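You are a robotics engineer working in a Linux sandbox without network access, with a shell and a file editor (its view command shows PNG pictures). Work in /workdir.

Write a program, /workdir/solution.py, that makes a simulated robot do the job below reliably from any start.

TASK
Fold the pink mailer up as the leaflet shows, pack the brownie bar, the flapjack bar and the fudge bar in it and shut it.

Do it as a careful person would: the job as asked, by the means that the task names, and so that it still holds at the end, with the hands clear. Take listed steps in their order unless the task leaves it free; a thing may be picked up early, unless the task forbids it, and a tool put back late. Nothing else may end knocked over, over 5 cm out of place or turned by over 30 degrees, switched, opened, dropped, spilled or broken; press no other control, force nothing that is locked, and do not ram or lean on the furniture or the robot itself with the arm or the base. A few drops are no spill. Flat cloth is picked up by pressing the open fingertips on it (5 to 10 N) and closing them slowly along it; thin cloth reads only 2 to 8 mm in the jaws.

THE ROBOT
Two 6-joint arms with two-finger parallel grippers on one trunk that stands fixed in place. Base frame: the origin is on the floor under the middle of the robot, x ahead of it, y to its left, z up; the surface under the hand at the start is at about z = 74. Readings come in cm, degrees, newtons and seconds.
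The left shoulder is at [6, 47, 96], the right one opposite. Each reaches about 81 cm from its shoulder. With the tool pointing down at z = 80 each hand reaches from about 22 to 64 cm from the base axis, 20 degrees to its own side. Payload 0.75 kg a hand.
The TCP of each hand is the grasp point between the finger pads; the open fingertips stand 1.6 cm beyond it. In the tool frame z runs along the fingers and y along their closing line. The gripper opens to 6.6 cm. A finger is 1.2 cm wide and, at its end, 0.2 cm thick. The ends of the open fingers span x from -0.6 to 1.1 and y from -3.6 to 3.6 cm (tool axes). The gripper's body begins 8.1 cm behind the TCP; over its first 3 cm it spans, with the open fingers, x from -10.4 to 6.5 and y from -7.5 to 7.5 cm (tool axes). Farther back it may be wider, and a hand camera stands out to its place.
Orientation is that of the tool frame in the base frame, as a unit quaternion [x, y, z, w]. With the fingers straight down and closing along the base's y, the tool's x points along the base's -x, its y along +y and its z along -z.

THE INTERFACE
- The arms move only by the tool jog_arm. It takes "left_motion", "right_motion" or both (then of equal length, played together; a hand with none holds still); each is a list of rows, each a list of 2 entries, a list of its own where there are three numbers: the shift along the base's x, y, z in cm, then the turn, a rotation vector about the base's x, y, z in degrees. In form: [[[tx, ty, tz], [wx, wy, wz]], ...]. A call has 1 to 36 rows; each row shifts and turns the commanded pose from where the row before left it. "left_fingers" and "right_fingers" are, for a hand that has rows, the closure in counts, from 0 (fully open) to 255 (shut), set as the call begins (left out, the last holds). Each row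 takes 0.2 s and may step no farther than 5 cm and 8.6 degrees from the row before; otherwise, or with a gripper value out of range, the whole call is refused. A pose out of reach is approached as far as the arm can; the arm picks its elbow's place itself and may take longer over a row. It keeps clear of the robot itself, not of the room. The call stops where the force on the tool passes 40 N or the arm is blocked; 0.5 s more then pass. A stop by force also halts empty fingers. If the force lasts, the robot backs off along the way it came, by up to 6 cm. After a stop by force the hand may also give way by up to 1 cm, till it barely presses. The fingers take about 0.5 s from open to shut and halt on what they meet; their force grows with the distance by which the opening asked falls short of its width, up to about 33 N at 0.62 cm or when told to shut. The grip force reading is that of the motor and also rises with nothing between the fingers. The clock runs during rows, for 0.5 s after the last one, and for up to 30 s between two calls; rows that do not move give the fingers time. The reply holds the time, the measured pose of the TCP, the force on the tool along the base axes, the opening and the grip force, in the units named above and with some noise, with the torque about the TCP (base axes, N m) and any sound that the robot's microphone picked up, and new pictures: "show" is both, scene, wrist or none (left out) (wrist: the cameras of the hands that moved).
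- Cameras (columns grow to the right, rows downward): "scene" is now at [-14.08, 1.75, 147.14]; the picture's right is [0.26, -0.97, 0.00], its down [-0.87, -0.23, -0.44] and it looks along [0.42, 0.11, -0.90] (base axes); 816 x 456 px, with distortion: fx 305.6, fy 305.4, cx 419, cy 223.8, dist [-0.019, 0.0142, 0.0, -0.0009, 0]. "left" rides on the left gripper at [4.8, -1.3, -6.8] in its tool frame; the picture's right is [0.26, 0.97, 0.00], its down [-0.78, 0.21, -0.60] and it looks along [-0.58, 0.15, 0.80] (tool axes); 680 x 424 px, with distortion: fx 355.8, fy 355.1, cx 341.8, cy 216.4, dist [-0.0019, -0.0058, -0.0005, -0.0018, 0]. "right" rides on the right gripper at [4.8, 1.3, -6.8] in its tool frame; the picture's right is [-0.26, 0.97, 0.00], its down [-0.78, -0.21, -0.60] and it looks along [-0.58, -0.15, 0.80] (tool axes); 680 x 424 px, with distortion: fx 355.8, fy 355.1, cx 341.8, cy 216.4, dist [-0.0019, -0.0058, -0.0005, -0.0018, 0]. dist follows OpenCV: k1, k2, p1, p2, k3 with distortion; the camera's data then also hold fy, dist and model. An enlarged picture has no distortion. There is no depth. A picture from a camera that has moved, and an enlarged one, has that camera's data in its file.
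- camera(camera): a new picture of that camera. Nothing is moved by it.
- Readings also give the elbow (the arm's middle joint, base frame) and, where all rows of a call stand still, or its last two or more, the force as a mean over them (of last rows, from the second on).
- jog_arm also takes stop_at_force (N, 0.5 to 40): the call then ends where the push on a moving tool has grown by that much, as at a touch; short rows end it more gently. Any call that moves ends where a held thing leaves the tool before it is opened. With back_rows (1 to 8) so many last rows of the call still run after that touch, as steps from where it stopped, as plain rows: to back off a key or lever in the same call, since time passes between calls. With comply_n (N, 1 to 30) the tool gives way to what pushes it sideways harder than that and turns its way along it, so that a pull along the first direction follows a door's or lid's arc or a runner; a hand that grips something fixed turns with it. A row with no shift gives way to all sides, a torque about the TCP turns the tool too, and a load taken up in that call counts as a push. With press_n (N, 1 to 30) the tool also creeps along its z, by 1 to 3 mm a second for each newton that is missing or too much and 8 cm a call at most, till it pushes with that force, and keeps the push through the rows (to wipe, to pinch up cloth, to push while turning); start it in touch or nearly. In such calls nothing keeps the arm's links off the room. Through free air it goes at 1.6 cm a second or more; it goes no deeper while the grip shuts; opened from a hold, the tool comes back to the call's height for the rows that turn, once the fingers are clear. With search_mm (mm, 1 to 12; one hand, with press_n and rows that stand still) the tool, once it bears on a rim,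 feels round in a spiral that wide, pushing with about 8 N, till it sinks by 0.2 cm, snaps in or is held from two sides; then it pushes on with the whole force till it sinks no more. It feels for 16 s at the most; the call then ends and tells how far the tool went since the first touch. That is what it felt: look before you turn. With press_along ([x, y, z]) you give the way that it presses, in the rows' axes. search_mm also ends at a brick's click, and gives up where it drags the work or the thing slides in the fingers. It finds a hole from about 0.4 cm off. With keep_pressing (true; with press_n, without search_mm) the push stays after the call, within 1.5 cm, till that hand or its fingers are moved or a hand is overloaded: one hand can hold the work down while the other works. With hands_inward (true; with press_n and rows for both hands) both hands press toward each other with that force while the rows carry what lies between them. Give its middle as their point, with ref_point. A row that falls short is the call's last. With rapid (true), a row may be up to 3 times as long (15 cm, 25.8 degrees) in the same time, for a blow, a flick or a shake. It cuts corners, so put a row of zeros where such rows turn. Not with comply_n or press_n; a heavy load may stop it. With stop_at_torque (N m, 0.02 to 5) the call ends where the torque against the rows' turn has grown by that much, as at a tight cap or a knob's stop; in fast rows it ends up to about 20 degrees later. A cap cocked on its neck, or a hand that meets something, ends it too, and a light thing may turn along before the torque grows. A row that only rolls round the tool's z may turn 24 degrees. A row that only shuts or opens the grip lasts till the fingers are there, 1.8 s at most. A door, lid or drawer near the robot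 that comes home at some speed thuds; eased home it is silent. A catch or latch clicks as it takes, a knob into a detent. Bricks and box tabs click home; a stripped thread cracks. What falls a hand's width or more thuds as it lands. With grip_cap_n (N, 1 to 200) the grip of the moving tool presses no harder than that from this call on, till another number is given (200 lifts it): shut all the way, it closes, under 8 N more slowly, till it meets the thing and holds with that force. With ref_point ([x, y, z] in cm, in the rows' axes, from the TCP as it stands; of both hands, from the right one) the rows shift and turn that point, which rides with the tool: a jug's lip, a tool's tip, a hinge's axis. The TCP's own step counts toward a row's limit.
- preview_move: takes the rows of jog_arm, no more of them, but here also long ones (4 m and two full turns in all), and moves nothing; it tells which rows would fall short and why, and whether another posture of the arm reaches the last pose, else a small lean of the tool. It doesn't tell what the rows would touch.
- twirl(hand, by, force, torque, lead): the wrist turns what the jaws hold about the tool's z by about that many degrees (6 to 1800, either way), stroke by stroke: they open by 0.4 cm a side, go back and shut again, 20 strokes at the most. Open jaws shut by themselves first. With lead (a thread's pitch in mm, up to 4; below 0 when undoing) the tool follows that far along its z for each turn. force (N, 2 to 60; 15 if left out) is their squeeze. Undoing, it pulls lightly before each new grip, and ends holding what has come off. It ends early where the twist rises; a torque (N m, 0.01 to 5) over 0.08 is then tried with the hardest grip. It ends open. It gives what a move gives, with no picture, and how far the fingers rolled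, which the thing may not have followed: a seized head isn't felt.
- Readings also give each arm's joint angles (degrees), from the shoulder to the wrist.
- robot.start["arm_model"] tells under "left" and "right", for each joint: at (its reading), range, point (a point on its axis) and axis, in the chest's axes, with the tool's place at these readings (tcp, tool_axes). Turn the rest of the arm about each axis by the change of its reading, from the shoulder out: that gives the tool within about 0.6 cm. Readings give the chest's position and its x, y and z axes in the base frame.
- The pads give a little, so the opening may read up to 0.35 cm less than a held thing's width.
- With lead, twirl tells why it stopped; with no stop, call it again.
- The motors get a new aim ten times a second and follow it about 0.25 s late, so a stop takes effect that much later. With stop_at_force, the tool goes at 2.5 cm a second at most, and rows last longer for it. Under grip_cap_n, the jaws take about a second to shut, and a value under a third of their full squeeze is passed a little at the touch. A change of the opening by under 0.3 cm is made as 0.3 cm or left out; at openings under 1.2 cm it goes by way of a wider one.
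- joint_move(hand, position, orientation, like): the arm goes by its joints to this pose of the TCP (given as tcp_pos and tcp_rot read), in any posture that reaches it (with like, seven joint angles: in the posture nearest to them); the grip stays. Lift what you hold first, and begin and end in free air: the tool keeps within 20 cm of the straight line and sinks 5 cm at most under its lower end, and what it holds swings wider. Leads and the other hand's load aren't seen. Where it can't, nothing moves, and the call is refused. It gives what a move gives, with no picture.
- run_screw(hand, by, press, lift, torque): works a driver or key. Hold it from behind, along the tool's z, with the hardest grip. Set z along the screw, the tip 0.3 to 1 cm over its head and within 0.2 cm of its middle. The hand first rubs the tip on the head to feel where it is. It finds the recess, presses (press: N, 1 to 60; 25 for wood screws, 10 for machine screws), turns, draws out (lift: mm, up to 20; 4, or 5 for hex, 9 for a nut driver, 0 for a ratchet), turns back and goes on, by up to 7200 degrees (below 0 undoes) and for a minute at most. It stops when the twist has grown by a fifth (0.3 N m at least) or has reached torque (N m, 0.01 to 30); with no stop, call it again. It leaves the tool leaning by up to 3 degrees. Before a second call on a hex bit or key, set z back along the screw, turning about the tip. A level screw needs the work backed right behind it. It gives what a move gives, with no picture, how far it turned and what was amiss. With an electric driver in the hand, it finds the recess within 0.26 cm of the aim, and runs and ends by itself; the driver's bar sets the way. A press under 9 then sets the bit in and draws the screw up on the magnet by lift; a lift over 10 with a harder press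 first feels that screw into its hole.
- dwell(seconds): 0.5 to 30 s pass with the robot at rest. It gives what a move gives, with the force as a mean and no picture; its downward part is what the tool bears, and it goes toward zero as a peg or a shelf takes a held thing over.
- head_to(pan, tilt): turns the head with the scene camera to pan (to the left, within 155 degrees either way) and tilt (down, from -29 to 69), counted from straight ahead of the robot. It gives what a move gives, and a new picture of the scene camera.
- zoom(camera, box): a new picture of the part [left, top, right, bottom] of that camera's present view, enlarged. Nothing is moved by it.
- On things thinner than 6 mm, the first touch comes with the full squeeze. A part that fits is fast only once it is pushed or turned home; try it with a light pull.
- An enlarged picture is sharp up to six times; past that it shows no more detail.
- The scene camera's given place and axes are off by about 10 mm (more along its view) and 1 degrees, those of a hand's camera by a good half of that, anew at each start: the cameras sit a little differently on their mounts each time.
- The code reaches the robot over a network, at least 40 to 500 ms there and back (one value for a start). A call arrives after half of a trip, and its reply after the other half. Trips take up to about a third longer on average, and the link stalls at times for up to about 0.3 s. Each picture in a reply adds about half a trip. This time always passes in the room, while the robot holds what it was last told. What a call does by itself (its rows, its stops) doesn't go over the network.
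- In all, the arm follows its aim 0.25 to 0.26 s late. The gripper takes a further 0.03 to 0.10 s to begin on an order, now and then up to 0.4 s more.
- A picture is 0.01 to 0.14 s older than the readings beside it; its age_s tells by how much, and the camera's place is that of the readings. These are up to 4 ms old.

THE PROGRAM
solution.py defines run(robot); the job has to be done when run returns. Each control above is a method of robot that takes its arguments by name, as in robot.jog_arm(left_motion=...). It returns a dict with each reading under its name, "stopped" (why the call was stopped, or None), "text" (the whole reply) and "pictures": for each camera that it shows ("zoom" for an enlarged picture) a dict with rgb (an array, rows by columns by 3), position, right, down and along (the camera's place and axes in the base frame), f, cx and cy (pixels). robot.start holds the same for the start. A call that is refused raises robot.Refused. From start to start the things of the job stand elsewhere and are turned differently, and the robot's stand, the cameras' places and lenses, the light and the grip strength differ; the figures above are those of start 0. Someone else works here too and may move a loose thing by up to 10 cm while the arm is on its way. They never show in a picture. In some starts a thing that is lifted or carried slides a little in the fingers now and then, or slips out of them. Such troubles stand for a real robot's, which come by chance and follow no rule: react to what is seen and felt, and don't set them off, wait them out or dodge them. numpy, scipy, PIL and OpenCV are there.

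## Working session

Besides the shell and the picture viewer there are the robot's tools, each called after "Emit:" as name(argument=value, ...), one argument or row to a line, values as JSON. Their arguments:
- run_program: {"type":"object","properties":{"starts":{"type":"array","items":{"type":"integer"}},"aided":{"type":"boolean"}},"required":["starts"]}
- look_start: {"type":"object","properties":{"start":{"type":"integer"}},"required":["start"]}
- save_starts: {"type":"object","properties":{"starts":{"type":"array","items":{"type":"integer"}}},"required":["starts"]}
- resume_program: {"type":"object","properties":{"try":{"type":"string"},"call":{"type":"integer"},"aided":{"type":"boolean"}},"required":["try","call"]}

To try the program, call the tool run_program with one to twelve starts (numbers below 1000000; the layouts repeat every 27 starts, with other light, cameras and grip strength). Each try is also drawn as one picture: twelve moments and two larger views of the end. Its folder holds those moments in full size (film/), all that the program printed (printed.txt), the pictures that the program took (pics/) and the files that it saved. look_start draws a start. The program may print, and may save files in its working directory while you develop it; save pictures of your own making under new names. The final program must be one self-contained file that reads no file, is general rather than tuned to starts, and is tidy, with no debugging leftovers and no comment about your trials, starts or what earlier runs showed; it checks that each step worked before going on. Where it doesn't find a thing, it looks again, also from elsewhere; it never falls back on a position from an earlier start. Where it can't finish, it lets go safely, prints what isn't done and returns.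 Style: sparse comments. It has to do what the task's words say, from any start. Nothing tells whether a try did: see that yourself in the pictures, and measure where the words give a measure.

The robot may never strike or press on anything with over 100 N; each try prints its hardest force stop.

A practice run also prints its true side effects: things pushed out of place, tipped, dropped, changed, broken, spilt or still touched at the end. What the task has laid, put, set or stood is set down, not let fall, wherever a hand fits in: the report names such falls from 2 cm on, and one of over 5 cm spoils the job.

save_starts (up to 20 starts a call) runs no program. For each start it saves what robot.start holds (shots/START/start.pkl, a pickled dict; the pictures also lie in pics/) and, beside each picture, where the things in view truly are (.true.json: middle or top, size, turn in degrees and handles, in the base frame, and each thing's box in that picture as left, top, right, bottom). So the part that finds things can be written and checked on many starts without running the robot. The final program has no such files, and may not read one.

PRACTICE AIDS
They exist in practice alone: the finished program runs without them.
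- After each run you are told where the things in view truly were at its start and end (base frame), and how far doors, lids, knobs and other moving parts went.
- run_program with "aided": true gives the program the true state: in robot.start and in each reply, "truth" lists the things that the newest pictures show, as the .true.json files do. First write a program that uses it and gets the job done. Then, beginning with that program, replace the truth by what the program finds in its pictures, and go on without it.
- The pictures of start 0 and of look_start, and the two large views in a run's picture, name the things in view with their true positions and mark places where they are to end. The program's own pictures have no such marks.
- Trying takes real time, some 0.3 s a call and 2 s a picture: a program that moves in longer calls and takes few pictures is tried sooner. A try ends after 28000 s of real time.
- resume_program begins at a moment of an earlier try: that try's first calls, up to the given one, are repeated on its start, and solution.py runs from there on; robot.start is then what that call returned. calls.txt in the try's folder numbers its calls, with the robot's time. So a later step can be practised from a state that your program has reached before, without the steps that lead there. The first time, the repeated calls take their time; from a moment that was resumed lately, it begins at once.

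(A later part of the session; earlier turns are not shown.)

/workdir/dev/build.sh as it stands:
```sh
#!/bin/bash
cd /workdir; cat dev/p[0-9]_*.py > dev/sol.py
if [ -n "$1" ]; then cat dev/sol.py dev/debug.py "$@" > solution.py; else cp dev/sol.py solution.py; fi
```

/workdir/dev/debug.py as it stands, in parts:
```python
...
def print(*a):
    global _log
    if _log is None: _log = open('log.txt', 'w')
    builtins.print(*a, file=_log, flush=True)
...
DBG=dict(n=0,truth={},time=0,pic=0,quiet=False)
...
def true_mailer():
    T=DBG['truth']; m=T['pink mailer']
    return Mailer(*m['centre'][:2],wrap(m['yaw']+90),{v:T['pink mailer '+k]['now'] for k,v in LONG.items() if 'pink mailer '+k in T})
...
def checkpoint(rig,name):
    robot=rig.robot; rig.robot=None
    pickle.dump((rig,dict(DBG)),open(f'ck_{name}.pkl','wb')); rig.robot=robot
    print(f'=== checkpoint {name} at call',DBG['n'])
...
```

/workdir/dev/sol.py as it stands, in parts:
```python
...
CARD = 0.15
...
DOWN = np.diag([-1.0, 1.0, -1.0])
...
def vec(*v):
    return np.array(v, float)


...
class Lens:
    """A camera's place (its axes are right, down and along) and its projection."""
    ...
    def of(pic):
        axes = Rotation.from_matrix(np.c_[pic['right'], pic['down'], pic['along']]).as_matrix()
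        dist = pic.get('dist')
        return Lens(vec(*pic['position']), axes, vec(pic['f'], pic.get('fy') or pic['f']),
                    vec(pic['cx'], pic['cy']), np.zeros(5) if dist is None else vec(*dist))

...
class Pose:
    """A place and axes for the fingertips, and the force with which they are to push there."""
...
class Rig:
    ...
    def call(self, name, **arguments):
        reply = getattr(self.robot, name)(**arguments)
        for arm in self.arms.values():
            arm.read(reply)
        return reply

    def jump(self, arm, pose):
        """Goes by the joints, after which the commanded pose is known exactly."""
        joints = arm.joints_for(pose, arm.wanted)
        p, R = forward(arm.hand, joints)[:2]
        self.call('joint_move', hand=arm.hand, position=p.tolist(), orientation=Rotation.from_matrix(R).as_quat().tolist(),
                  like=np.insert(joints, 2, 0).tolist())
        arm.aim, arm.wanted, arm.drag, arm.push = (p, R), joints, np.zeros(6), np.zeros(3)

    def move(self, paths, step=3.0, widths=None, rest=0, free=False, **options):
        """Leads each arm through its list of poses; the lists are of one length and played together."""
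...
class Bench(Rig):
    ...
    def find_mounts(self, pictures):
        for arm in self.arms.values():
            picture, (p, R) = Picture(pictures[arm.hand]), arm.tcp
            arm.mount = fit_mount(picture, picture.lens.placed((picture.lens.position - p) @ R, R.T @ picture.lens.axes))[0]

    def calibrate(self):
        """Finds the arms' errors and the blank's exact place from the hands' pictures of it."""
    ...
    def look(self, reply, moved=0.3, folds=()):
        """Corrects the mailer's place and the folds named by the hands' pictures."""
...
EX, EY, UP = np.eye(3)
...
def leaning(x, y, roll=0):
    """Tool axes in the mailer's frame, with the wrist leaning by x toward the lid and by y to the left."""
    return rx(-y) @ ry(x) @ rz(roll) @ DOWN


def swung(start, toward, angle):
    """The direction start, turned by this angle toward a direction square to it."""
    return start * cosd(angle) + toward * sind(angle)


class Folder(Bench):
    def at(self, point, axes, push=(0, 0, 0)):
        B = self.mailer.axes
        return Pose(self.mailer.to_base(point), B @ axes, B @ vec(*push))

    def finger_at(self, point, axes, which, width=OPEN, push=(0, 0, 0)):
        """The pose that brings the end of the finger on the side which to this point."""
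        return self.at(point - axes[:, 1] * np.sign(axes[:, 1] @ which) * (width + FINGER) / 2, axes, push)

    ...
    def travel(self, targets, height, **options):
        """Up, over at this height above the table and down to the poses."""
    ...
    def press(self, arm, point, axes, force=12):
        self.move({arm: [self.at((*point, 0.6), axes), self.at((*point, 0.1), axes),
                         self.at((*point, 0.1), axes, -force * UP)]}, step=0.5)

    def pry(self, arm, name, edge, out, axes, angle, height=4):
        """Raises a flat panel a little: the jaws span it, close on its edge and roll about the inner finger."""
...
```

```bash
cd /workdir/dev; cat p5_fold.py; cat debug.py; cat sheet.py
```

```text
# ---------------------------------------------------------------- folding

EX, EY, UP = np.eye(3)
FINGER = 0.16
PRY_TRIES = ((-1.3, 0.35), (-1.6, 0.45), (-1.0, 0.3), (-2.0, 0.35), (-1.3, 0.55), (-0.6, 0.4), (-1.5, 0.25), (-2.4, 0.45))


def leaning(x, y, roll=0):
    """Tool axes in the mailer's frame, with the wrist leaning by x toward the lid and by y to the left."""
    return rx(-y) @ ry(x) @ rz(roll) @ DOWN


def swung(start, toward, angle):
    """The direction start, turned by this angle toward a direction square to it."""
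    return start * cosd(angle) + toward * sind(angle)


class Folder(Bench):

    def at(self, point, axes, push=(0, 0, 0)):
        B = self.mailer.axes
        return Pose(self.mailer.to_base(point), B @ axes, B @ vec(*push))

    def finger_at(self, point, axes, which, width=OPEN, push=(0, 0, 0)):
        """The pose that brings the end of the finger on the side which to this point."""
        return self.at(point - axes[:, 1] * np.sign(axes[:, 1] @ which) * (width + FINGER) / 2, axes, push)

    def where(self, arm):
        return self.mailer.from_base(arm.pose.at)

    def travel(self, targets, height, **options):
        """Up, over at this height above the table and down to the poses."""
        paths = {}
        for arm, pose in targets.items():
            here = arm.goal
            paths[arm] = [here.shifted(UP * max(TABLE + height - here.at[2], 0)),
                          pose.shifted(UP * max(TABLE + height - pose.at[2], 0)), pose]
        return self.move(paths, free=True, rest=1, **options)

    def press(self, arm, point, axes, force=12):
        self.move({arm: [self.at((*point, 0.6), axes), self.at((*point, 0.1), axes),
                         self.at((*point, 0.1), axes, -force * UP)]}, step=0.5)

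    def pry(self, arm, name, edge, out, axes, angle, height=4):
        """Raises a flat panel a little: the jaws span it, close on its edge and roll about the inner finger."""
        def pose(a, width=OPEN, z=0.0, force=20):
            roll = turn(np.cross(out, UP) * a)
            return self.at(vec(*edge, z) - (OPEN - gap) * out + roll @ out * width / 2, roll @ axes, -force * UP)

        for tilt, gap in PRY_TRIES:
            reply = self.travel({arm: pose(tilt, z=1.5, force=0)}, height, widths={arm: OPEN}, grip_cap_n=200, show='wrist')
            self.look(reply, 0.6)
            self.move({arm: [pose(tilt, z=0.4, force=0), pose(tilt, force=0), pose(tilt)]}, step=0.5)
            self.move({arm: [pose(tilt)]}, widths={arm: 5.4}, grip_cap_n=8, rest=2)
            span, reached, height = arm.width, tilt, 1.5
            for angles in (np.r_[np.arange(tilt, 3, 0.5), 4, 6, 8, 11, 14, 17], np.linspace(20, angle, 3)):
                if arm.squeeze > 1.5:
                    self.move({arm: [pose(a, span) for a in angles]}, step=1.5)
                    reached = angles[-1]
            held = arm.squeeze > 1.5
            self.move({arm: [pose(reached, span, force=0), pose(reached, span, 1.5, 0)]}, widths={arm: OPEN}, grip_cap_n=200)
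            if held or reached == angle:
                self.mailer = self.mailer.changed(folds={name: 0.35 * angle})
                return
        raise Trouble(f'the {name} would not come off the table')

    def fold_over(self, arm, name, hinge, out, length, axes, seconds):
        """Gets the outer finger under a raised panel and pushes it right over, so that it springs back to upright."""
        hinge = vec(*hinge, CARD / 2)

        def pose(angle, radius):
            return self.finger_at(hinge + radius * swung(out, UP, angle), axes, out)

        arc = [pose(a, length - 1.2) for a in np.linspace(25, 169, 13)]
        self.move({arm: [pose(1.8, length + 0.6), pose(2.2, length - 0.4), pose(12, length - 0.9)] + arc}, step=0.8)
        if seconds:
            self.call('dwell', seconds=seconds)
        self.move({arm: arc[::-1][:7] + [pose(95, length + 1.5)]}, step=1.5)
        self.mailer = self.mailer.changed(folds={name: 92})

    def crease_back_ear(self, arm, holder):
        s, name = arm.side, arm.hand + ' back ear'
        out = s * EY
        self.pry(arm, name, (8.6, 14.95 * s), out, leaning(0, 0), 28, 8)
        axes, firm = leaning(0, 45 * s), leaning(0, -30 * s)
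        reply = self.travel({arm: self.finger_at(vec(8.6, 16.5 * s, 2), axes, out), holder: self.at((3, -4 * s, 2), firm)},
                            7, widths={holder: 0}, show='wrist')
        self.look(reply, 0.6, [name])
        self.press(holder, (3, -4 * s), firm)
        self.fold_over(arm, name, (8.6, 9.35 * s), out, 5.6, axes, 0)


# ======================= debugging =======================
import builtins, pickle, os, time
np.set_printoptions(precision=2, suppress=True, linewidth=200)
_log = None
def print(*a):
    global _log
    if _log is None: _log = open('log.txt', 'w')
    builtins.print(*a, file=_log, flush=True)
SHORT={'front wall':'F','back wall':'B','lid':'Lid','tuck flap':'T','left front ear':'lfe','right front ear':'rfe','left back ear':'lbe','right back ear':'rbe','left outer wall':'lo','left wall top':'lt','left inner wall':'li','right outer wall':'ro','right wall top':'rt','right inner wall':'ri','left lid wing':'lw','right lid wing':'rw'}
LONG={'front wall':'front','back wall':'back','lid':'lid','tuck flap':'tuck'}
for _s in SIDE:
    LONG.update({f'{_s} front ear':f'{_s} front ear',f'{_s} back ear':f'{_s} back ear',f'{_s} outer wall':f'{_s} outer',f'{_s} wall top':f'{_s} top',f'{_s} inner wall':f'{_s} inner',f'{_s} lid wing':f'{_s} wing'})
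DBG=dict(n=0,truth={},time=0,pic=0,quiet=False)
def truth_line(T):
    m=T.get('pink mailer')
    return (f"[{m['centre']} {wrap(m['yaw']+90):.0f} t{m['tilt']}] " if m else '')+' '.join(f"{v}={T['pink mailer '+k]['now']:.{int(abs(T['pink mailer '+k]['now'])<10)}f}" for k,v in SHORT.items() if 'pink mailer '+k in T and abs(T['pink mailer '+k]['now'])>=0.3)
def true_mailer():
    T=DBG['truth']; m=T['pink mailer']
    return Mailer(*m['centre'][:2],wrap(m['yaw']+90),{v:T['pink mailer '+k]['now'] for k,v in LONG.items() if 'pink mailer '+k in T})
_call=Rig.call
def _dbg_call(self,name,**k):
    r=_call(self,name,**k); DBG['n']+=1; DBG['time']=r.get('time',DBG['time'])
    s=f"#{DBG['n']} t{DBG['time']:.0f} {name[:4]}"
    M=getattr(self,'mailer',None)
    for h,a in self.arms.items():
        if h+'_motion' in k or k.get('hand')==h:
            p=a.pose.at; e=p-a.goal.at
            if M: p=M.from_base(p); e=e@M.axes
            s+=f" | {h[0]} {p} e{e} F{(a.force@M.axes if M else a.force).round(0)} w{a.width:.2f}/{a.squeeze:.0f}"
    for h,a in self.arms.items():
        if h+'_motion' in k and not r.get('stopped'):
            with open('rec.pkl','ab') as f: pickle.dump((h,a.joints,inverse(h,*a.aim,a.wanted),a.drag,a.force,r[h+'_torque']),f)
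    if r.get('stopped'): s+=' STOP '+r['stopped'][:90]
    for key in r:
        if 'out of reach' in key: s+=' !!'+key[:30]+str(r[key])[:80]
        if 'sound' in key or 'heard' in key: s+=f' {key}:{r[key]}'
    if r.get('pictures') and r.get('truth'):
        T={t['name']:t for t in r['truth']}; DBG['truth'].update(T); s+='\n      ## '+truth_line(T)
    if not DBG['quiet'] or r.get('stopped'): print(s)
    return r
Rig.call=_dbg_call
def checkpoint(rig,name):
    robot=rig.robot; rig.robot=None
    pickle.dump((rig,dict(DBG)),open(f'ck_{name}.pkl','wb')); rig.robot=robot
    print(f'=== checkpoint {name} at call',DBG['n'])
def restore(robot,path):
    rig,d=pickle.load(open(path,'rb')); DBG.update(d); rig.robot=robot
    for a in rig.arms.values(): a.__dict__.setdefault('push',np.zeros(3))
    return rig
import sys as _sys, types as _types
_m=_sys.modules['sol_dbg']=_types.ModuleType('sol_dbg')
for _k,_v in list(globals().items()):
    if isinstance(_v,type) and _v.__module__==__name__: _v.__module__='sol_dbg'; setattr(_m,_k,_v)
def draw(picture,lens,mailer,name):
    im=np.ascontiguousarray(picture.rgb).copy()
    for o in mailer.outlines().values():
        for a,b in zip(o,np.roll(o,-1,0)):
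            P=a+(b-a)*np.linspace(0,1,12)[:,None]; P=P[lens.depth(P)>2]
            if len(P)>1: cv2.polylines(im,[np.round(lens.project(P)*8).astype(np.int32)],False,(0,255,0),1,cv2.LINE_AA,3)
    cv2.imwrite(f"{DBG['n']:03d}_{name}.png",im[...,::-1])
def snap(rig,centre=(0,0,3),w=70,name='z'):
    """scene zoom round a point of the mailer frame"""
    if 'scene' not in DBG: DBG['scene']=Lens.of(rig.call('camera',camera='scene')['pictures']['scene'])
    c=DBG['scene'].project(rig.mailer.to_base(centre))[0]
    return rig.call('zoom',camera='scene',box=[int(c[0]-w),int(c[1]-w*.62),int(c[0]+w),int(c[1]+w*.62)])
import sys,glob,os
from PIL import Image,ImageDraw
d=sys.argv[1]
if d=='.' or not os.path.isdir(d): d=sorted(glob.glob('/workdir/runs/*'))[-1] if d=='.' else sorted(glob.glob(f'/workdir/runs/*{d}*'))[-1]
pat=sys.argv[2].split(',') ; cols=int(sys.argv[3]) if len(sys.argv)>3 else 3
fs=sorted({f for p in pat for f in glob.glob(f'{d}/pics/*{p}*.png')+glob.glob(f'{d}/*{p}*.png') if not f.endswith('film.png')})
if len(sys.argv)>4: fs=eval('fs['+sys.argv[4]+']')
w=min(816,1600//cols)
ims=[Image.open(f).convert('RGB') for f in fs]
ims=[i.resize((w,int(i.height*w/i.width)),Image.LANCZOS) for i in ims]
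h=max(i.height for i in ims)
W=Image.new('RGB',(w*cols,h*((len(ims)+cols-1)//cols)))
for k,(i,f) in enumerate(zip(ims,fs)):
    i=i.point(lambda v:255*(v/255)**0.75); ImageDraw.Draw(i).text((2,2),os.path.basename(f)[:-4],fill=(0,255,255),font_size=16); W.paste(i,(k%cols*w,k//cols*h))
W.save('/tmp/m.png'); print(d,len(fs))
```

View /workdir/start0/pics/000_scene.png

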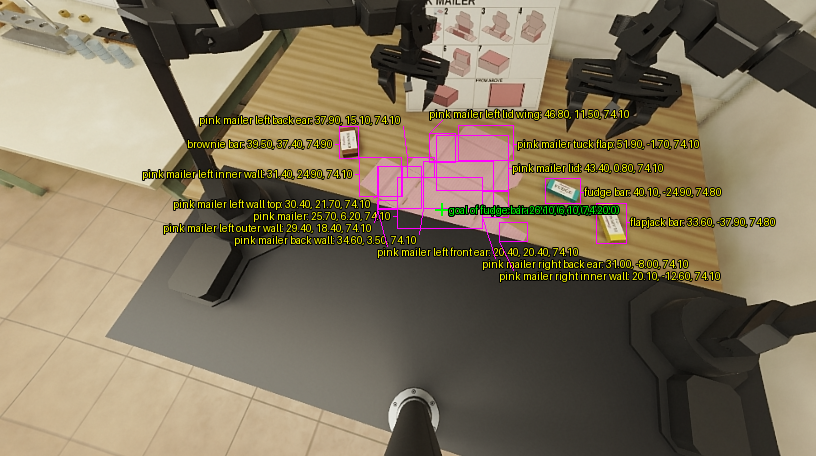

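```bash
cd /workdir; ls runs | tail -30; ls shots/7 shots/7/pics; python3 - <<'E'
import json
t=json.load(open('shots/7/pics/000_scene.true.json')) if __import__('os').path.exists('shots/7/pics/000_scene.true.json') else None
print(json.dumps(t)[:5000])
E
```

```text
002_start19
004_start19
005_start7
006_start7
007_start18
008_start7
009_start7
010_start7
011_start11
012_start7
013_start7
014_start7
015_start7
016_start7
017_start7
018_start7
019_start7
020_start7
021_start7
022_start7
023_start7
024_start7
025_start7
shots/7:
pics
start.pkl

shots/7/pics:
000_left.json
000_left.png
000_left.true.json
000_right.json
000_right.png
000_right.true.json
000_scene.json
000_scene.png
000_scene.true.json
{"time_s": 0.0, "things": [{"name": "pink mailer", "centre": [33.8, 2.4, 74.1], "size": [19.1, 12.2, 0.2], "yaw": -94.0, "tilt": 0, "foot_top_z": [74.0, 74.2], "box": [301, 297, 387, 360]}, {"name": "brownie bar", "centre": [50.7, 26.0, 74.9], "size": [10.0, 4.5, 1.8], "yaw": 96.0, "tilt": 0, "foot_top_z": [74.0, 75.8], "box": [216, 277, 262, 307]}, {"name": "pink mailer inside", "top": [34.2, 2.3, 74.2], "size": [15.2, 9.6], "yaw": -94.0}, {"name": "flapjack bar", "centre": [54.9, -37.2, 74.8], "size": [10.5, 4.0, 1.7], "yaw": 18.0, "tilt": 0, "foot_top_z": [74.0, 75.7], "box": [455, 215, 483, 242]}, {"name": "fudge bar", "centre": [46.4, -27.8, 74.8], "size": [8.5, 3.5, 1.7], "yaw": 9.0, "tilt": 0, "foot_top_z": [74.0, 75.7], "box": [433, 241, 459, 270]}, {"name": "pink mailer right inner wall", "centre": [32.4, -17.2, 74.1], "handles": [[32.3, -19.6, 74.1]], "moves": "turns", "axis": [-1.0, 0.07, 0.0], "pivot": [32.7, -14.1, 74.1], "now": 0.0, "shut_open": [90.0, 0.0], "box": [407, 288, 443, 334]}, {"name": "pink mailer right wall top", "centre": [32.7, -13.8, 74.1], "moves":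 "turns", "axis": [-1.0, 0.07, 0.0], "pivot": [32.7, -13.6, 74.1], "now": 0.0, "shut_open": [90.0, 0.0], "box": [405, 292, 417, 334]}, {"name": "pink mailer right outer wall", "centre": [32.9, -10.4, 74.1], "moves": "turns", "axis": [-1.0, 0.07, 0.0], "pivot": [33.1, -7.2, 74.1], "now": 0.0, "shut_open": [90.0, 0.0], "box": [379, 292, 416, 341]}, {"name": "pink mailer left outer wall", "centre": [34.7, 15.1, 74.1], "moves": "turns", "axis": [1.0, -0.07, 0.0], "pivot": [34.5, 11.9, 74.1], "now": 0.0, "shut_open": [90.0, 0.0], "box": [271, 312, 301, 367]}, {"name": "pink mailer right back ear", "centre": [42.1, -10.3, 74.1], "handles": [[41.5, -12.4, 74.1]], "moves": "turns", "axis": [-1.0, 0.07, 0.0], "pivot": [42.5, -7.6, 74.1], "now": 0.0, "shut_open": [90.0, 0.0], "box": [375, 275, 401, 296]}, {"name": "pink mailer left wall top", "centre": [34.9, 18.6, 74.1], "moves": "turns", "axis": [1.0, -0.07, 0.0], "pivot": [34.9, 18.3, 74.1], "now": 0.0, "shut_open": [90.0, 0.0], "box": [268, 318, 274, 366]}, {"name": "pink mailer left front ear", "centre": [25.5, 15.0, 74.1], "handles": [[26.1, 17.2, 74.1]], "moves": "turns", "axis": [1.0, -0.07, 0.0], "pivot": [25.1, 12.3, 74.1], "now": -0.0, "shut_open": [90.0, 0.0], "box": [274, 360, 302, 391]}, {"name": "pink mailer left back ear", "centre": [43.8, 13.8, 74.1], "handles": [[43.5, 16.0, 74.1]], "moves": "turns", "axis": [1.0, -0.07, 0.0], "pivot": [43.8, 11.0, 74.1], "now": 0.0, "shut_open": [90.0, 0.0], "box": [278, 291, 302, 316]}, {"name": "pink mailer front wall", "centre": [24.6, 3.0, 74.1], "moves": "turns", "axis": [0.07, 1.0, 0.0], "pivot": [27.7, 2.8, 74.1], "now": 0.0, "shut_open": [90.0, 0.0], "box": [302, 341, 390, 388]}, {"name": "pink mailer left inner wall", "centre": [35.2, 21.9, 74.1], "handles": [[35.3, 24.3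, 74.1]], "moves": "turns", "axis": [1.0, -0.07, 0.0], "pivot": [34.9, 18.8, 74.1], "now": 0.0, "shut_open": [90.0, 0.0], "box": [238, 319, 272, 371]}, {"name": "pink mailer back wall", "centre": [43.1, 1.7, 74.1], "moves": "turns", "axis": [-0.07, -1.0, 0.0], "pivot": [39.9, 1.9, 74.1], "now": -0.0, "shut_open": [90.0, 0.0], "box": [302, 277, 378, 312]}]}
```

```bash
cd /workdir; cat > /tmp/e.py <<'E'
def startup(robot):
    g=Folder(robot); DBG['truth'].update({t['name']:t for t in robot.start['truth']}); g.mailer=true_mailer(); g.find_mounts(robot.start['pictures'])
    for a in g.arms.values(): g.jump(a,Pose((28,20*a.side,95),DOWN))
    DBG['scene']=Lens.of(g.call('head_to',pan=0,tilt=48)['pictures']['scene']); g.calibrate()
    return g
def run(robot):
    g=startup(robot); L,R=g.arms['left'],g.arms['right']
    checkpoint(g,'a')
    arm,holder=(R,L)
    s, name = arm.side, arm.hand + ' back ear'
    out = s * EY
    g.pry(arm, name, (8.6, 14.95 * s), out, leaning(0, 0), 28, 8)
    axes, firm = leaning(0, 45 * s), leaning(0, -30 * s)
    reply = g.travel({arm: g.finger_at(vec(8.6, 16.5 * s, 2), axes, out), holder: g.at((3, -4 * s, 2), firm)},7, widths={holder: 0}, show='wrist')
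    g.look(reply, 0.6, [name])
    g.press(holder, (3, -4 * s), firm)
    hinge=vec(8.6,9.35*s,CARD/2); length=5.6
    def pose(angle, radius): return g.finger_at(hinge + radius * swung(out, UP, angle), axes, out)
    g.move({arm:[pose(1.8, length + 0.6), pose(2.2, length - 0.4), pose(12, length - 0.9)]},step=0.8)
    last=25
    for top,sec in ((90,0),(130,0),(169,0),(169,20)):
        arc=[pose(a,length-1.2) for a in np.arange(last,top+0.1,(top-last)/8)]
        g.move({arm:arc},step=1,show='wrist')
        if sec: g.call('dwell',seconds=sec)
        back=top*0.3
        g.move({arm:[pose(a,length-1.2) for a in np.linspace(top,back,8)]},step=1.5,show='wrist',rest=3); last=back
E
dev/build.sh /tmp/e.py
```

```text
(no output)
```

Emit:
run_program(
  starts=[6,8,26,25,33],
  aided=true,
)

```text
start 6: the program ran to its end; ended at 104 s after 26 calls; force stops 0; side effects: bake box is still touched; picture: runs/026_start6/film.png
truly, at the start (base frame, cm): pink mailer middle [31.2, -0.8, 74.1], turned -86.0 degrees; brownie bar middle [56.0, 23.0, 74.9], turned -68.0 degrees; pink mailer inside top [31.6, -0.8, 74.2], turned -86.0 degrees; flapjack bar middle [53.2, -33.4, 74.8], turned 135.0 degrees; fudge bar middle [59.8, -19.0, 74.8], turned -169.0 degrees; pink mailer right outer wall middle [32.1, -13.6, 74.1], turned to 0.0 degrees (shut 90.0, open 0.0); pink mailer left outer wall middle [30.3, 11.9, 74.1], turned to 0.0 degrees (shut 90.0, open 0.0); pink mailer right wall top middle [32.3, -17.0, 74.1], turned to 0.0 degrees (shut 90.0, open 0.0); pink mailer left wall top middle [30.1, 15.4, 74.1], turned to 0.0 degrees (shut 90.0, open 0.0); pink mailer right inner wall middle [32.5, -20.4, 74.1], turned to 0.0 degrees (shut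 90.0, open 0.0); pink mailer left back ear middle [39.5, 11.8, 74.1], turned to 0.0 degrees (shut 90.0, open 0.0); pink mailer left inner wall middle [29.9, 18.7, 74.1], turned to 0.0 degrees (shut 90.0, open 0.0); pink mailer right back ear middle [41.1, -12.3, 74.1], turned to 0.0 degrees (shut 90.0, open 0.0); pink mailer right front ear middle [22.9, -13.5, 74.1], turned to -0.0 degrees (shut 90.0, open 0.0); pink mailer left front ear middle [21.3, 10.6, 74.1], turned to -0.0 degrees (shut 90.0, open 0.0); pink mailer back wall middle [40.5, -0.2, 74.1], turned to -0.0 degrees (shut 90.0, open 0.0)
truly, at the end (base frame, cm): pink mailer middle [31.4, -1.1, 74.1], turned -86.0 degrees; brownie bar middle [56.0, 23.0, 74.9], turned -68.0 degrees; pink mailer inside top [31.8, -1.0, 74.2], turned -86.0 degrees; flapjack bar middle [53.2, -33.4, 74.8], turned 135.0 degrees; fudge bar middle [59.8, -19.0, 74.8], turned -169.0 degrees; pink mailer right back ear middle [41.1, -9.3, 76.8], turned to 101.2 degrees (shut 90.0, open 0.0); pink mailer back wall middle [40.7, -0.5, 74.1], turned to 0.0 degrees (shut 90.0, open 0.0); pink mailer left outer wall middle [30.6, 11.7, 74.1], turned to 0.0 degrees (shut 90.0, open 0.0); pink mailer left back ear middle [39.8, 11.6, 74.1], turned to 0.0 degrees (shut 90.0, open 0.0); pink mailer right outer wall middle [32.3, -13.8, 74.1], turned to 0.0 degrees (shut 90.0, open 0.0); pink mailer left wall top middle [30.4, 15.1, 74.1], turned to -0.0 degrees (shut 90.0, open 0.0); pink mailer right lid wing middle [50.8, -11.0, 74.1], turned to 0.2 degrees (shut 90.0, open 0.0); pink mailer right wall top middle [32.5, -17.3, 74.1], turned to -0.0 degrees (shut 90.0, open 0.0); pink mailer front wall middle [22.2, -1.7, 74.1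], turned to 0.0 degrees (shut 90.0, open 0.0); pink mailer left front ear middle [21.5, 10.4, 74.1], turned to -0.0 degrees (shut 90.0, open 0.0); pink mailer right inner wall middle [32.7, -20.6, 74.1], turned to -0.0 degrees (shut 90.0, open 0.0)
truly, parts that move: pink mailer right outer wall turns from 90 (shut) to 0 (open) degrees: 0 at the start, 0 to 0 on the way, 0 at the end; pink mailer left outer wall turns from 90 (shut) to 0 (open) degrees: 0 at the start, 0 to 0 on the way, 0 at the end; pink mailer right wall top turns from 90 (shut) to 0 (open) degrees: 0 at the start, 0 to 0 on the way, -0 at the end; pink mailer left wall top turns from 90 (shut) to 0 (open) degrees: 0 at the start, 0 to 0 on the way, -0 at the end; pink mailer right inner wall turns from 90 (shut) to 0 (open) degrees: 0 at the start, 0 to 0 on the way, -0 at the end; pink mailer left back ear turns from 90 (shut) to 0 (open) degrees: 0 at the start, 0 to 0 on the way, 0 at the end; pink mailer left inner wall turns from 90 (shut) to 0 (open) degrees: 0 at the start, 0 to 0 on the way, -0 at the end; pink mailer right back ear turns from 90 (shut) to 0 (open) degrees: 0 at the start, 0 to 169.1 on the way, 101.2 at the end

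start 8: the program crashed; ended at 37 s after 12 calls; force stops 0; side effects: bake box back is still touched; bake box right back ear is still touched; picture: runs/026_start8/film.png
truly, at the start (base frame, cm): pink mailer middle [29.8, 2.3, 74.1], turned -79.0 degrees; brownie bar middle [38.6, 27.3, 74.9], turned 161.0 degrees; pink mailer inside top [30.2, 2.4, 74.2], turned -79.0 degrees; flapjack bar middle [41.4, -35.1, 74.8], turned 124.0 degrees; fudge bar middle [54.3, -29.8, 74.8], turned 83.0 degrees; pink mailer right inner wall middle [33.5, -16.9, 74.1], turned to 0.0 degrees (shut 90.0, open 0.0); pink mailer left outer wall middle [27.3, 14.9, 74.1], turned to 0.0 degrees (shut 90.0, open 0.0); pink mailer right wall top middle [32.9, -13.6, 74.1], turned to 0.0 degrees (shut 90.0, open 0.0); pink mailer front wall middle [20.7, 0.6, 74.1], turned to 0.0 degrees (shut 90.0, open 0.0); pink mailer back wall middle [38.9, 4.1, 74.1], turned to -0.0 degrees (shut 90.0, open 0.0); pink mailer left wall top middle [26.7, 18.3, 74.1], turned to 0.0 degrees (shut 90.0, open 0.0); pink mailer left back ear middle [36.4, 15.9, 74.1], turned to 0.0 degrees (shut 90.0, open 0.0); pink mailer right outer wall middle [32.2, -10.2, 74.1], turned to 0.0 degrees (shut 90.0, open 0.0); pink mailer right back ear middle [41.1, -7.7, 74.1], turned to 0.0 degrees (shut 90.0, open 0.0); pink mailer left inner wall middle [26.0, 21.6, 74.1], turned to 0.0 degrees (shut 90.0, open 0.0); pink mailer right front ear middle [23.1, -11.2, 74.1], turned to -0.0 degrees (shut 90.0, open 0.0)
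truly, at the end (base frame, cm): pink mailer middle [29.8, 2.2, 74.1], turned -79.0 degrees; brownie bar middle [38.6, 27.3, 74.9], turned 161.0 degrees; pink mailer inside top [30.2, 2.3, 74.2], turned -79.0 degrees; flapjack bar middle [41.4, -35.1, 74.8], turned 124.0 degrees; fudge bar middle [54.3, -29.8, 74.8], turned 83.0 degrees; pink mailer right back ear middle [41.1, -7.7, 75.1], turned to 20.6 degrees (shut 90.0, open 0.0); pink mailer right outer wall middle [32.2, -10.3, 74.1], turned to 0.0 degrees (shut 90.0, open 0.0); pink mailer right lid wing middle [50.3, -5.2, 74.1], turned to 0.1 degrees (shut 90.0, open 0.0); pink mailer right wall top middle [32.9, -13.7, 74.1], turned to -0.0 degrees (shut 90.0, open 0.0); pink mailer left inner wall middle [26.1, 21.5, 74.1], turned to 0.0 degrees (shut 90.0, open 0.0); pink mailer back wall middle [39.0, 4.0, 74.1], turned to -0.0 degrees (shut 90.0, open 0.0); pink mailer left wall top middle [26.8, 18.2, 74.1], turned to 0.0 degrees (shut 90.0, open 0.0); pink mailer right inner wall middle [33.5, -17.0, 74.1], turned to -0.0 degrees (shut 90.0, open 0.0); pink mailer left outer wall middle [27.4, 14.8, 74.1], turned to -0.0 degrees (shut 90.0, open 0.0); pink mailer left front ear middle [18.6, 12.4, 74.1], turned to -0.0 degrees (shut 90.0, open 0.0); pink mailer lid middle [48.0, 5.7, 74.1], turned to 0.0 degrees (shut 90.0, open 0.0)
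truly, parts that move: pink mailer right inner wall turns from 90 (shut) to 0 (open) degrees: 0 at the start, 0 to 0 on the way, -0 at the end; pink mailer left outer wall turns from 90 (shut) to 0 (open) degrees: 0 at the start, 0 to 0 on the way, -0 at the end; pink mailer right wall top turns from 90 (shut) to 0 (open) degrees: 0 at the start, 0 to 0 on the way, -0 at the end; pink mailer front wall turns from 90 (shut) to 0 (open) degrees: 0 at the start, 0 to 0 on the way, 0 at the end; pink mailer back wall turns from 90 (shut) to 0 (open) degrees: -0 at the start, -0 to -0 on the way, -0 at the end; pink mailer left wall top turns from 90 (shut) to 0 (open) degrees: 0 at the start, 0 to 0 on the way, 0 at the end; pink mailer left back ear turns from 90 (shut) to 0 (open) degrees: 0 at the start, 0 to 0 on the way, 0 at the end; pink mailer right outer wall turns from 90 (shut) to 0 (open) degrees: 0 at the start, 0 to 0 on the way, 0 at the end
Traceback (most recent call last):
  File "solution.py", line 788, in run
    g.pry(arm, name, (8.6, 14.95 * s), out, leaning(0, 0), 28, 8)
    ~~~~~^^^^^^^^^^^^^^^^^^^^^^^^^^^^^^^^^^^^^^^^^^^^^^^^^^^^^^^^
  File "solution.py", line 677, in pry
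    self.move({arm: [pose(a, span) for a in angles]}, step=1.5)
    ~~~~~~~~~^^^^^^^^^^^^^^^^^^^^^^^^^^^^^^^^^^^^^^^^^^^^^^^^^^
  File "solution.py", line 548, in move
    arguments[arm.hand + '_motion'] = [arm.row(pose) for pose in poses[arm][first:first + 36]]
                                       ~~~~~~~^^^^^^
  File "solution.py", line 493, in row
    joints = self.joints_for(pose, self.wanted)
  File "solution.py", line 457, in joints_for
    raise Trouble(f'the {self.hand} hand does not reach {pose.at.round(1)}')
sol_dbg.Trouble: the right hand does not reach [40.9 -6.7 75.5]

start 26: the program ran to its end; ended at 100 s after 26 calls; force stops 0; side effects: bake box is still touched; picture: runs/026_start26/film.png
truly, at the start (base frame, cm): pink mailer middle [31.5, -3.0, 74.1], turned -87.0 degrees; brownie bar middle [32.6, 32.6, 74.9], turned 144.0 degrees; pink mailer inside top [31.9, -2.9, 74.2], turned -87.0 degrees; flapjack bar middle [30.5, -34.2, 74.8], turned 31.0 degrees; fudge bar middle [51.3, -31.8, 74.8], turned 109.0 degrees; pink mailer left outer wall middle [30.9, 9.8, 74.1], turned to 0.0 degrees (shut 90.0, open 0.0); pink mailer left back ear middle [40.1, 9.5, 74.1], turned to 0.0 degrees (shut 90.0, open 0.0); pink mailer left wall top middle [30.7, 13.2, 74.1], turned to 0.0 degrees (shut 90.0, open 0.0); pink mailer left inner wall middle [30.6, 16.6, 74.1], turned to 0.0 degrees (shut 90.0, open 0.0); pink mailer back wall middle [40.8, -2.5, 74.1], turned to -0.0 degrees (shut 90.0, open 0.0); pink mailer left front ear middle [21.8, 8.6, 74.1], turned to -0.0 degrees (shut 90.0, open 0.0); pink mailer left lid wing middle [49.6, 9.1, 74.1], turned to 0.0 degrees (shut 90.0, open 0.0); pink mailer right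 inner wall middle [32.5, -22.6, 74.1], turned to 0.0 degrees (shut 90.0, open 0.0); pink mailer right wall top middle [32.3, -19.2, 74.1], turned to 0.0 degrees (shut 90.0, open 0.0); pink mailer front wall middle [22.3, -3.4, 74.1], turned to 0.0 degrees (shut 90.0, open 0.0); pink mailer right outer wall middle [32.2, -15.7, 74.1], turned to 0.0 degrees (shut 90.0, open 0.0)
truly, at the end (base frame, cm): pink mailer middle [31.8, -3.0, 74.1], turned -87.0 degrees; brownie bar middle [32.6, 32.6, 74.9], turned 144.0 degrees; pink mailer inside top [32.2, -3.0, 74.2], turned -87.0 degrees; flapjack bar middle [30.5, -34.2, 74.8], turned 31.0 degrees; fudge bar middle [51.3, -31.8, 74.8], turned 109.0 degrees; pink mailer right back ear middle [41.4, -11.2, 76.7], turned to 103.9 degrees (shut 90.0, open 0.0); pink mailer back wall middle [41.1, -2.5, 74.1], turned to 0.0 degrees (shut 90.0, open 0.0); pink mailer left outer wall middle [31.2, 9.8, 74.1], turned to 0.0 degrees (shut 90.0, open 0.0); pink mailer left back ear middle [40.3, 9.5, 74.1], turned to 0.0 degrees (shut 90.0, open 0.0); pink mailer right outer wall middle [32.4, -15.8, 74.1], turned to 0.0 degrees (shut 90.0, open 0.0); pink mailer left wall top middle [31.0, 13.2, 74.1], turned to -0.0 degrees (shut 90.0, open 0.0); pink mailer right lid wing middle [51.0, -13.2, 74.1], turned to 0.1 degrees (shut 90.0, open 0.0); pink mailer right wall top middle [32.6, -19.2, 74.1], turned to 0.0 degrees (shut 90.0, open 0.0); pink mailer front wall middle [22.5, -3.5, 74.1], turned to 0.0 degrees (shut 90.0, open 0.0); pink mailer right inner wall middle [32.8, -22.6, 74.1], turned to -0.0 degrees (shut 90.0, open 0.0); pink mailer left front ear middle [22.1, 8.6, 74.1], turned to 0.0 degrees (shut 90.0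, open 0.0)
truly, parts that move: pink mailer left outer wall turns from 90 (shut) to 0 (open) degrees: 0 at the start, 0 to 0 on the way, 0 at the end; pink mailer left back ear turns from 90 (shut) to 0 (open) degrees: 0 at the start, 0 to 0 on the way, 0 at the end; pink mailer left wall top turns from 90 (shut) to 0 (open) degrees: 0 at the start, 0 to 0 on the way, -0 at the end; pink mailer left inner wall turns from 90 (shut) to 0 (open) degrees: 0 at the start, 0 to 0 on the way, -0 at the end; pink mailer back wall turns from 90 (shut) to 0 (open) degrees: -0 at the start, -0 to -0 on the way, 0 at the end; pink mailer left front ear turns from 90 (shut) to 0 (open) degrees: -0 at the start, -0 to -0 on the way, 0 at the end; pink mailer left lid wing turns from 90 (shut) to 0 (open) degrees: 0 at the start, 0 to 0 on the way, 0 at the end; pink mailer right inner wall turns from 90 (shut) to 0 (open) degrees: 0 at the start, 0 to 0 on the way, -0 at the end

start 25: the program ran to its end; ended at 101 s after 26 calls; force stops 0; side effects: bake box is still touched; picture: runs/026_start25/film.png
truly, at the start (base frame, cm): pink mailer middle [27.3, -6.3, 74.1], turned -100.0 degrees; brownie bar middle [37.2, 28.0, 74.9], turned -38.0 degrees; pink mailer inside top [27.7, -6.4, 74.2], turned -100.0 degrees; flapjack bar middle [34.8, -40.2, 74.8], turned -144.0 degrees; fudge bar middle [51.7, -24.6, 74.8], turned -144.0 degrees; pink mailer left back ear middle [38.5, 3.9, 74.1], turned to 0.0 degrees (shut 90.0, open 0.0); pink mailer left outer wall middle [29.6, 6.3, 74.1], turned to 0.0 degrees (shut 90.0, open 0.0); pink mailer left wall top middle [30.3, 9.7, 74.1], turned to 0.0 degrees (shut 90.0, open 0.0); pink mailer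 left inner wall middle [30.9, 13.0, 74.1], turned to 0.0 degrees (shut 90.0, open 0.0); pink mailer back wall middle [36.5, -8.0, 74.1], turned to -0.0 degrees (shut 90.0, open 0.0); pink mailer left lid wing middle [47.7, 1.3, 74.1], turned to 0.0 degrees (shut 90.0, open 0.0); pink mailer left front ear middle [20.5, 7.2, 74.1], turned to -0.0 degrees (shut 90.0, open 0.0); pink mailer lid middle [45.5, -9.6, 74.1], turned to -0.0 degrees (shut 90.0, open 0.0); pink mailer right back ear middle [34.1, -19.8, 74.1], turned to 0.0 degrees (shut 90.0, open 0.0); pink mailer front wall middle [18.2, -4.6, 74.1], turned to 0.0 degrees (shut 90.0, open 0.0); pink mailer right lid wing middle [43.7, -20.7, 74.1], turned to 0.0 degrees (shut 90.0, open 0.0)
truly, at the end (base frame, cm): pink mailer middle [27.4, -6.2, 74.1], turned -101.0 degrees; brownie bar middle [37.2, 28.0, 74.9], turned -38.0 degrees; pink mailer inside top [27.8, -6.3, 74.2], turned -101.0 degrees; flapjack bar middle [34.8, -40.2, 74.8], turned -144.0 degrees; fudge bar middle [51.7, -24.6, 74.8], turned -144.0 degrees; pink mailer right back ear middle [34.8, -16.5, 76.8], turned to 102.6 degrees (shut 90.0, open 0.0); pink mailer back wall middle [36.6, -8.0, 74.1], turned to 0.0 degrees (shut 90.0, open 0.0); pink mailer left outer wall middle [29.8, 6.3, 74.1], turned to 0.0 degrees (shut 90.0, open 0.0); pink mailer left back ear middle [38.7, 3.9, 74.1], turned to 0.0 degrees (shut 90.0, open 0.0); pink mailer right outer wall middle [25.1, -18.8, 74.1], turned to 0.0 degrees (shut 90.0, open 0.0); pink mailer left wall top middle [30.5, 9.7, 74.1], turned to -0.0 degrees (shut 90.0, open 0.0); pink mailer right lid wing middle [43.7, -20.7, 74.1], turned to 0.1 degrees (shut 90.0, open 0.0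); pink mailer right wall top middle [24.4, -22.2, 74.1], turned to -0.0 degrees (shut 90.0, open 0.0); pink mailer front wall middle [18.3, -4.5, 74.1], turned to 0.0 degrees (shut 90.0, open 0.0); pink mailer right inner wall middle [23.8, -25.5, 74.1], turned to 0.0 degrees (shut 90.0, open 0.0); pink mailer left front ear middle [20.7, 7.3, 74.1], turned to 0.0 degrees (shut 90.0, open 0.0)
truly, parts that move: pink mailer left back ear turns from 90 (shut) to 0 (open) degrees: 0 at the start, 0 to 0 on the way, 0 at the end; pink mailer left outer wall turns from 90 (shut) to 0 (open) degrees: 0 at the start, 0 to 0 on the way, 0 at the end; pink mailer left wall top turns from 90 (shut) to 0 (open) degrees: 0 at the start, 0 to 0 on the way, -0 at the end; pink mailer left inner wall turns from 90 (shut) to 0 (open) degrees: 0 at the start, 0 to 0 on the way, -0 at the end; pink mailer back wall turns from 90 (shut) to 0 (open) degrees: -0 at the start, -0 to -0 on the way, 0 at the end; pink mailer left lid wing turns from 90 (shut) to 0 (open) degrees: 0 at the start, 0 to 0 on the way, 0 at the end; pink mailer left front ear turns from 90 (shut) to 0 (open) degrees: -0 at the start, -0 to -0 on the way, 0 at the end; pink mailer lid turns from 90 (shut) to 0 (open) degrees: -0 at the start, -0 to -0 on the way, -0 at the end

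start 33: the program ran to its end; ended at 95 s after 26 calls; force stops 0; side effects: bake box is still touched; picture: runs/026_start33/film.png
truly, at the start (base frame, cm): pink mailer middle [31.2, -0.8, 74.1], turned -86.0 degrees; brownie bar middle [56.0, 23.1, 74.9], turned -68.0 degrees; pink mailer inside top [31.6, -0.8, 74.2], turned -86.0 degrees; flapjack bar middle [53.2, -33.4, 74.8], turned 135.0 degrees; fudge bar middle [59.8, -18.9, 74.8], turned -169.0 degrees; pink mailer right inner wall middle [32.5, -20.4, 74.1], turned to 0.0 degrees (shut 90.0, open 0.0); pink mailer right wall top middle [32.3, -17.0, 74.1], turned to 0.0 degrees (shut 90.0, open 0.0); pink mailer right back ear middle [41.1, -12.2, 74.1], turned to 0.0 degrees (shut 90.0, open 0.0); pink mailer right outer wall middle [32.1, -13.6, 74.1], turned to 0.0 degrees (shut 90.0, open 0.0); pink mailer left outer wall middle [30.3, 11.9, 74.1], turned to 0.0 degrees (shut 90.0, open 0.0); pink mailer left back ear middle [39.5, 11.8, 74.1], turned to 0.0 degrees (shut 90.0, open 0.0); pink mailer left wall top middle [30.1, 15.4, 74.1], turned to 0.0 degrees (shut 90.0, open 0.0); pink mailer left inner wall middle [29.9, 18.7, 74.1], turned to 0.0 degrees (shut 90.0, open 0.0); pink mailer right lid wing middle [50.6, -10.7, 74.1], turned to 0.0 degrees (shut 90.0, open 0.0); pink mailer back wall middle [40.5, -0.2, 74.1], turned to -0.0 degrees (shut 90.0, open 0.0); pink mailer left front ear middle [21.3, 10.6, 74.1], turned to -0.0 degrees (shut 90.0, open 0.0)
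truly, at the end (base frame, cm): pink mailer middle [31.4, -0.9, 74.1], turned -86.0 degrees; brownie bar middle [56.0, 23.1, 74.9], turned -68.0 degrees; pink mailer inside top [31.8, -0.9, 74.2], turned -86.0 degrees; flapjack bar middle [53.2, -33.4, 74.8], turned 135.0 degrees; fudge bar middle [59.8, -18.9, 74.8], turned -169.0 degrees; pink mailer right back ear middle [41.1, -9.1, 76.8], turned to 101.7 degrees (shut 90.0, open 0.0); pink mailer back wall middle [40.7, -0.3, 74.1], turned to 0.0 degrees (shut 90.0, open 0.0); pink mailer left outer wall middle [30.5, 11.8, 74.1], turned to 0.0 degrees (shut 90.0, open 0.0); pink mailer left back ear middle [39.7, 11.7, 74.1], turned to 0.0 degrees (shut 90.0, open 0.0); pink mailer right outer wall middle [32.3, -13.7, 74.1], turned to 0.0 degrees (shut 90.0, open 0.0); pink mailer right lid wing middle [50.8, -10.8, 74.1], turned to 0.1 degrees (shut 90.0, open 0.0); pink mailer left wall top middle [30.3, 15.3, 74.1], turned to -0.0 degrees (shut 90.0, open 0.0); pink mailer right wall top middle [32.5, -17.1, 74.1], turned to -0.0 degrees (shut 90.0, open 0.0); pink mailer front wall middle [22.1, -1.6, 74.1], turned to 0.0 degrees (shut 90.0, open 0.0); pink mailer right inner wall middle [32.7, -20.5, 74.1], turned to -0.0 degrees (shut 90.0, open 0.0); pink mailer left front ear middle [21.4, 10.5, 74.1], turned to 0.0 degrees (shut 90.0, open 0.0)
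truly, parts that move: pink mailer right inner wall turns from 90 (shut) to 0 (open) degrees: 0 at the start, 0 to 0 on the way, -0 at the end; pink mailer right wall top turns from 90 (shut) to 0 (open) degrees: 0 at the start, 0 to 0 on the way, -0 at the end; pink mailer right back ear turns from 90 (shut) to 0 (open) degrees: 0 at the start, 0 to 168.8 on the way, 101.7 at the end; pink mailer right outer wall turns from 90 (shut) to 0 (open) degrees: 0 at the start, 0 to 0 on the way, 0 at the end; pink mailer left outer wall turns from 90 (shut) to 0 (open) degrees: 0 at the start, 0 to 0 on the way, 0 at the end; pink mailer left back ear turns from 90 (shut) to 0 (open) degrees: 0 at the start, 0 to 0 on the way, 0 at the end; pink mailer left wall top turns from 90 (shut) to 0 (open) degrees: 0 at the start, 0 to 0 on the way, -0 at the end; pink mailer left inner wall turns from 90 (shut) to 0 (open) degrees: 0 at the start, 0 to 0 on the way, -0 at the end
```

```bash
cd /workdir; for s in 6 26 25 33; do echo "== $s"; grep -A1 -E "^#(1[0-9]|2[0-9])" runs/026_start$s/log.txt | grep -E "##" | cut -c1-100 | tr '\n' ' ' | sed 's/ \+## \[[^t]*t0\]//g'; echo; done; cat runs/026_start6/log.txt | cut -c1-200
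```

```text
== 6
 rbe=11 rbe=89 rbe=44 rbe=128 rbe=66 rbe=169 rbe=89 rbe=167 rbe=101 
== 26
 rbe=11 rbe=86 rbe=43 rbe=130 rbe=67 rbe=172 rbe=91 rbe=172 rbe=104 
== 25
 rbe=9.9 rbe=91 rbe=45 rbe=130 rbe=68 rbe=170 rbe=89 rbe=170 rbe=103 
== 33
 rbe=11 rbe=87 rbe=43 rbe=126 rbe=64 rbe=168 rbe=88 rbe=168 rbe=102 
#1 t2 join | l [-1.95 20.86 20.27] e[-5.    9.53 -7.26] F[  4. -10.   1.] w6.59/0
#2 t4 join | r [ -4.72 -18.85  20.26] e[-4.35 -4.84 -7.4 ] F[6. 8. 1.] w6.59/0
#3 t5 head
      ## [[31.2, -0.8, 74.1] 4 t0] 
#4 t8 jog_ | l [-5.89 14.11 17.94] e[ 0.11  0.11 -0.06] F[ 1. -0.  4.] w6.59/0 | r [ -6.1  -13.84  17.89] e[-0.1   0.16 -0.11] F[0. 1. 3.] w6.59/0
      ## [[31.2, -0.8, 74.1] 4 t0] 
#5 t10 jog_ | l [-7.94 12.11 10.01] e[0.06 0.11 0.01] F[-1. -2.  4.] w6.59/0 | r [ -7.91 -12.26  10.13] e[ 0.09 -0.26  0.13] F[1. 2. 4.] w6.59/0
      ## [[31.2, -0.8, 74.1] 4 t0] 
#6 t13 jog_ | l [-0.06 17.08  7.89] e[-0.06  0.08 -0.11] F[-6.  8.  1.] w6.59/0 | r [  0.07 -17.07   7.91] e[ 0.07 -0.07 -0.09] F[-7. -6.  0.] w6.59/0
      ## [[31.2, -0.8, 74.1] 4 t0] 
#7 t17 jog_ | l [ 2.08 13.91  9.16] e[ 0.08 -0.09  0.16] F[ 2. -3.  4.] w6.59/0 | r [  2.2  -14.06   9.04] e[ 0.2  -0.06  0.04] F[1. 2. 3.] w6.59/0
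      ## [[31.2, -0.8, 74.1] 4 t0] 
#8 t20 jog_ | l [-3.16 19.99  8.89] e[-0.16 -0.01 -0.11] F[-1.  1. -6.] w6.59/0 | r [ -3.1 -20.2   8.9] e[-0.1 -0.2 -0.1] F[ 2.  1. -5.] w6.59/0
      ## [[31.2, -0.8, 74.1] 4 t0] 
[-0.63 -1.33  1.14  1.97 -1.97 -0.1   0.02 -0.4  -0.6   0.04  0.05 -0.01  0.25  0.23 -0.63 -2.06  0.29  1.11 -0.03  0.4  -0.43  0.04  0.04  0.04  0.42  0.01 -0.08] [155, 118, 58, 55, 32, 25, 109, 105,
=== checkpoint a at call 8
#9 t27 jog_ | r [  8.74 -11.93   1.63] e[0.14 0.07 0.2 ] F[1. 1. 4.] w6.59/0
      ## [[31.2, -0.8, 74.1] 4 t0] 
   look [ 0.23 -0.05 -0.  ] [61] {} [31.86 -0.84  3.91]
#10 t30 jog_ | r [  8.5  -12.12  -0.2 ] e[-0.1  -0.12 -0.12] F[-3. -4. 21.] w6.55/0
#11 t36 jog_ | r [  8.49 -11.9   -0.21] e[-0.11  0.1  -0.13] F[-3. -2. 19.] w6.07/9
#12 t41 jog_ | r [  8.5  -11.72   0.81] e[-0.1  -0.12 -0.08] F[-5. -7. 18.] w5.98/6
#13 t43 jog_ | r [  8.49 -11.53   1.35] e[-0.11 -0.15 -0.08] F[ -7. -10.  19.] w5.86/7
#14 t45 jog_ | r [  8.46 -11.57   2.52] e[-0.14 -0.19 -0.41] F[ 2.  2. -5.] w6.59/0
#15 t49 jog_ | l [2.94 4.06 2.02] e[-0.06  0.06  0.02] F[ 0. -0.  4.] w0.00/25 | r [  8.47 -14.15   4.39] e[-0.13 -0.04 -0.  ] F[-3. -1.  3.] w6.59/0
      ## [[31.3, -0.8, 74.1] 4 t0] rbe=11
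   look [-0.03 -0.03  0.    1.18] [31, 81] {'right back ear': np.float64(11.0)} [31.83 -0.87  3.92]
#16 t52 jog_ | l [2.91 3.88 0.27] e[-0.09 -0.12  0.17] F[-5.  9. 16.] w0.00/26
#17 t55 jog_ | r [  8.42 -11.85   2.94] e[-0.18 -0.29 -0.5 ] F[-2. -1. -7.] w6.59/0
#18 t58 jog_ | r [ 8.41 -7.24  6.56] e[-0.19 -0.28 -0.3 ] F[-9. -6.  3.] w6.59/0
      ## [[31.4, -1.0, 74.1] 4 t0] rbe=89
#19 t61 jog_ | r [  8.65 -10.84   4.39] e[ 0.05  0.04 -0.07] F[2. 1. 4.] w6.59/0
      ## [[31.4, -1.0, 74.1] 4 t0] rbe=44
#20 t64 jog_ | r [ 8.48 -4.41  5.69] e[-0.12 -0.28 -0.14] F[-8. -7.  4.] w6.59/0
      ## [[31.4, -1.0, 74.1] 4 t0] rbe=128
#21 t67 jog_ | r [  8.55 -10.27   5.19] e[-0.05  0.1  -0.05] F[2. 2. 3.] w6.59/0
      ## [[31.4, -1.0, 74.1] 4 t0] rbe=66
#22 t72 jog_ | r [ 8.5  -2.8   3.18] e[-0.1  -0.16 -0.13] F[-7. -7.  6.] w6.59/0
      ## [[31.4, -1.0, 74.1] 4 t0] rbe=169
#23 t75 jog_ | r [ 8.5  -9.78  5.54] e[-0.1  -0.04 -0.33] F[2. 3. 1.] w6.59/0
      ## [[31.4, -1.0, 74.1] 4 t0] rbe=89
#24 t79 jog_ | r [ 8.45 -2.86  3.28] e[-0.15 -0.22 -0.02] F[-8. -6.  5.] w6.59/0
      ## [[31.4, -1.0, 74.1] 4 t0] rbe=167
#25 t100 dwel
#26 t104 jog_ | r [ 8.55 -9.88  5.51] e[-0.05 -0.13 -0.36] F[ 4.  2. -1.] w6.59/0
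      ## [[31.4, -1.1, 74.1] 4 t0] rbe=101
```

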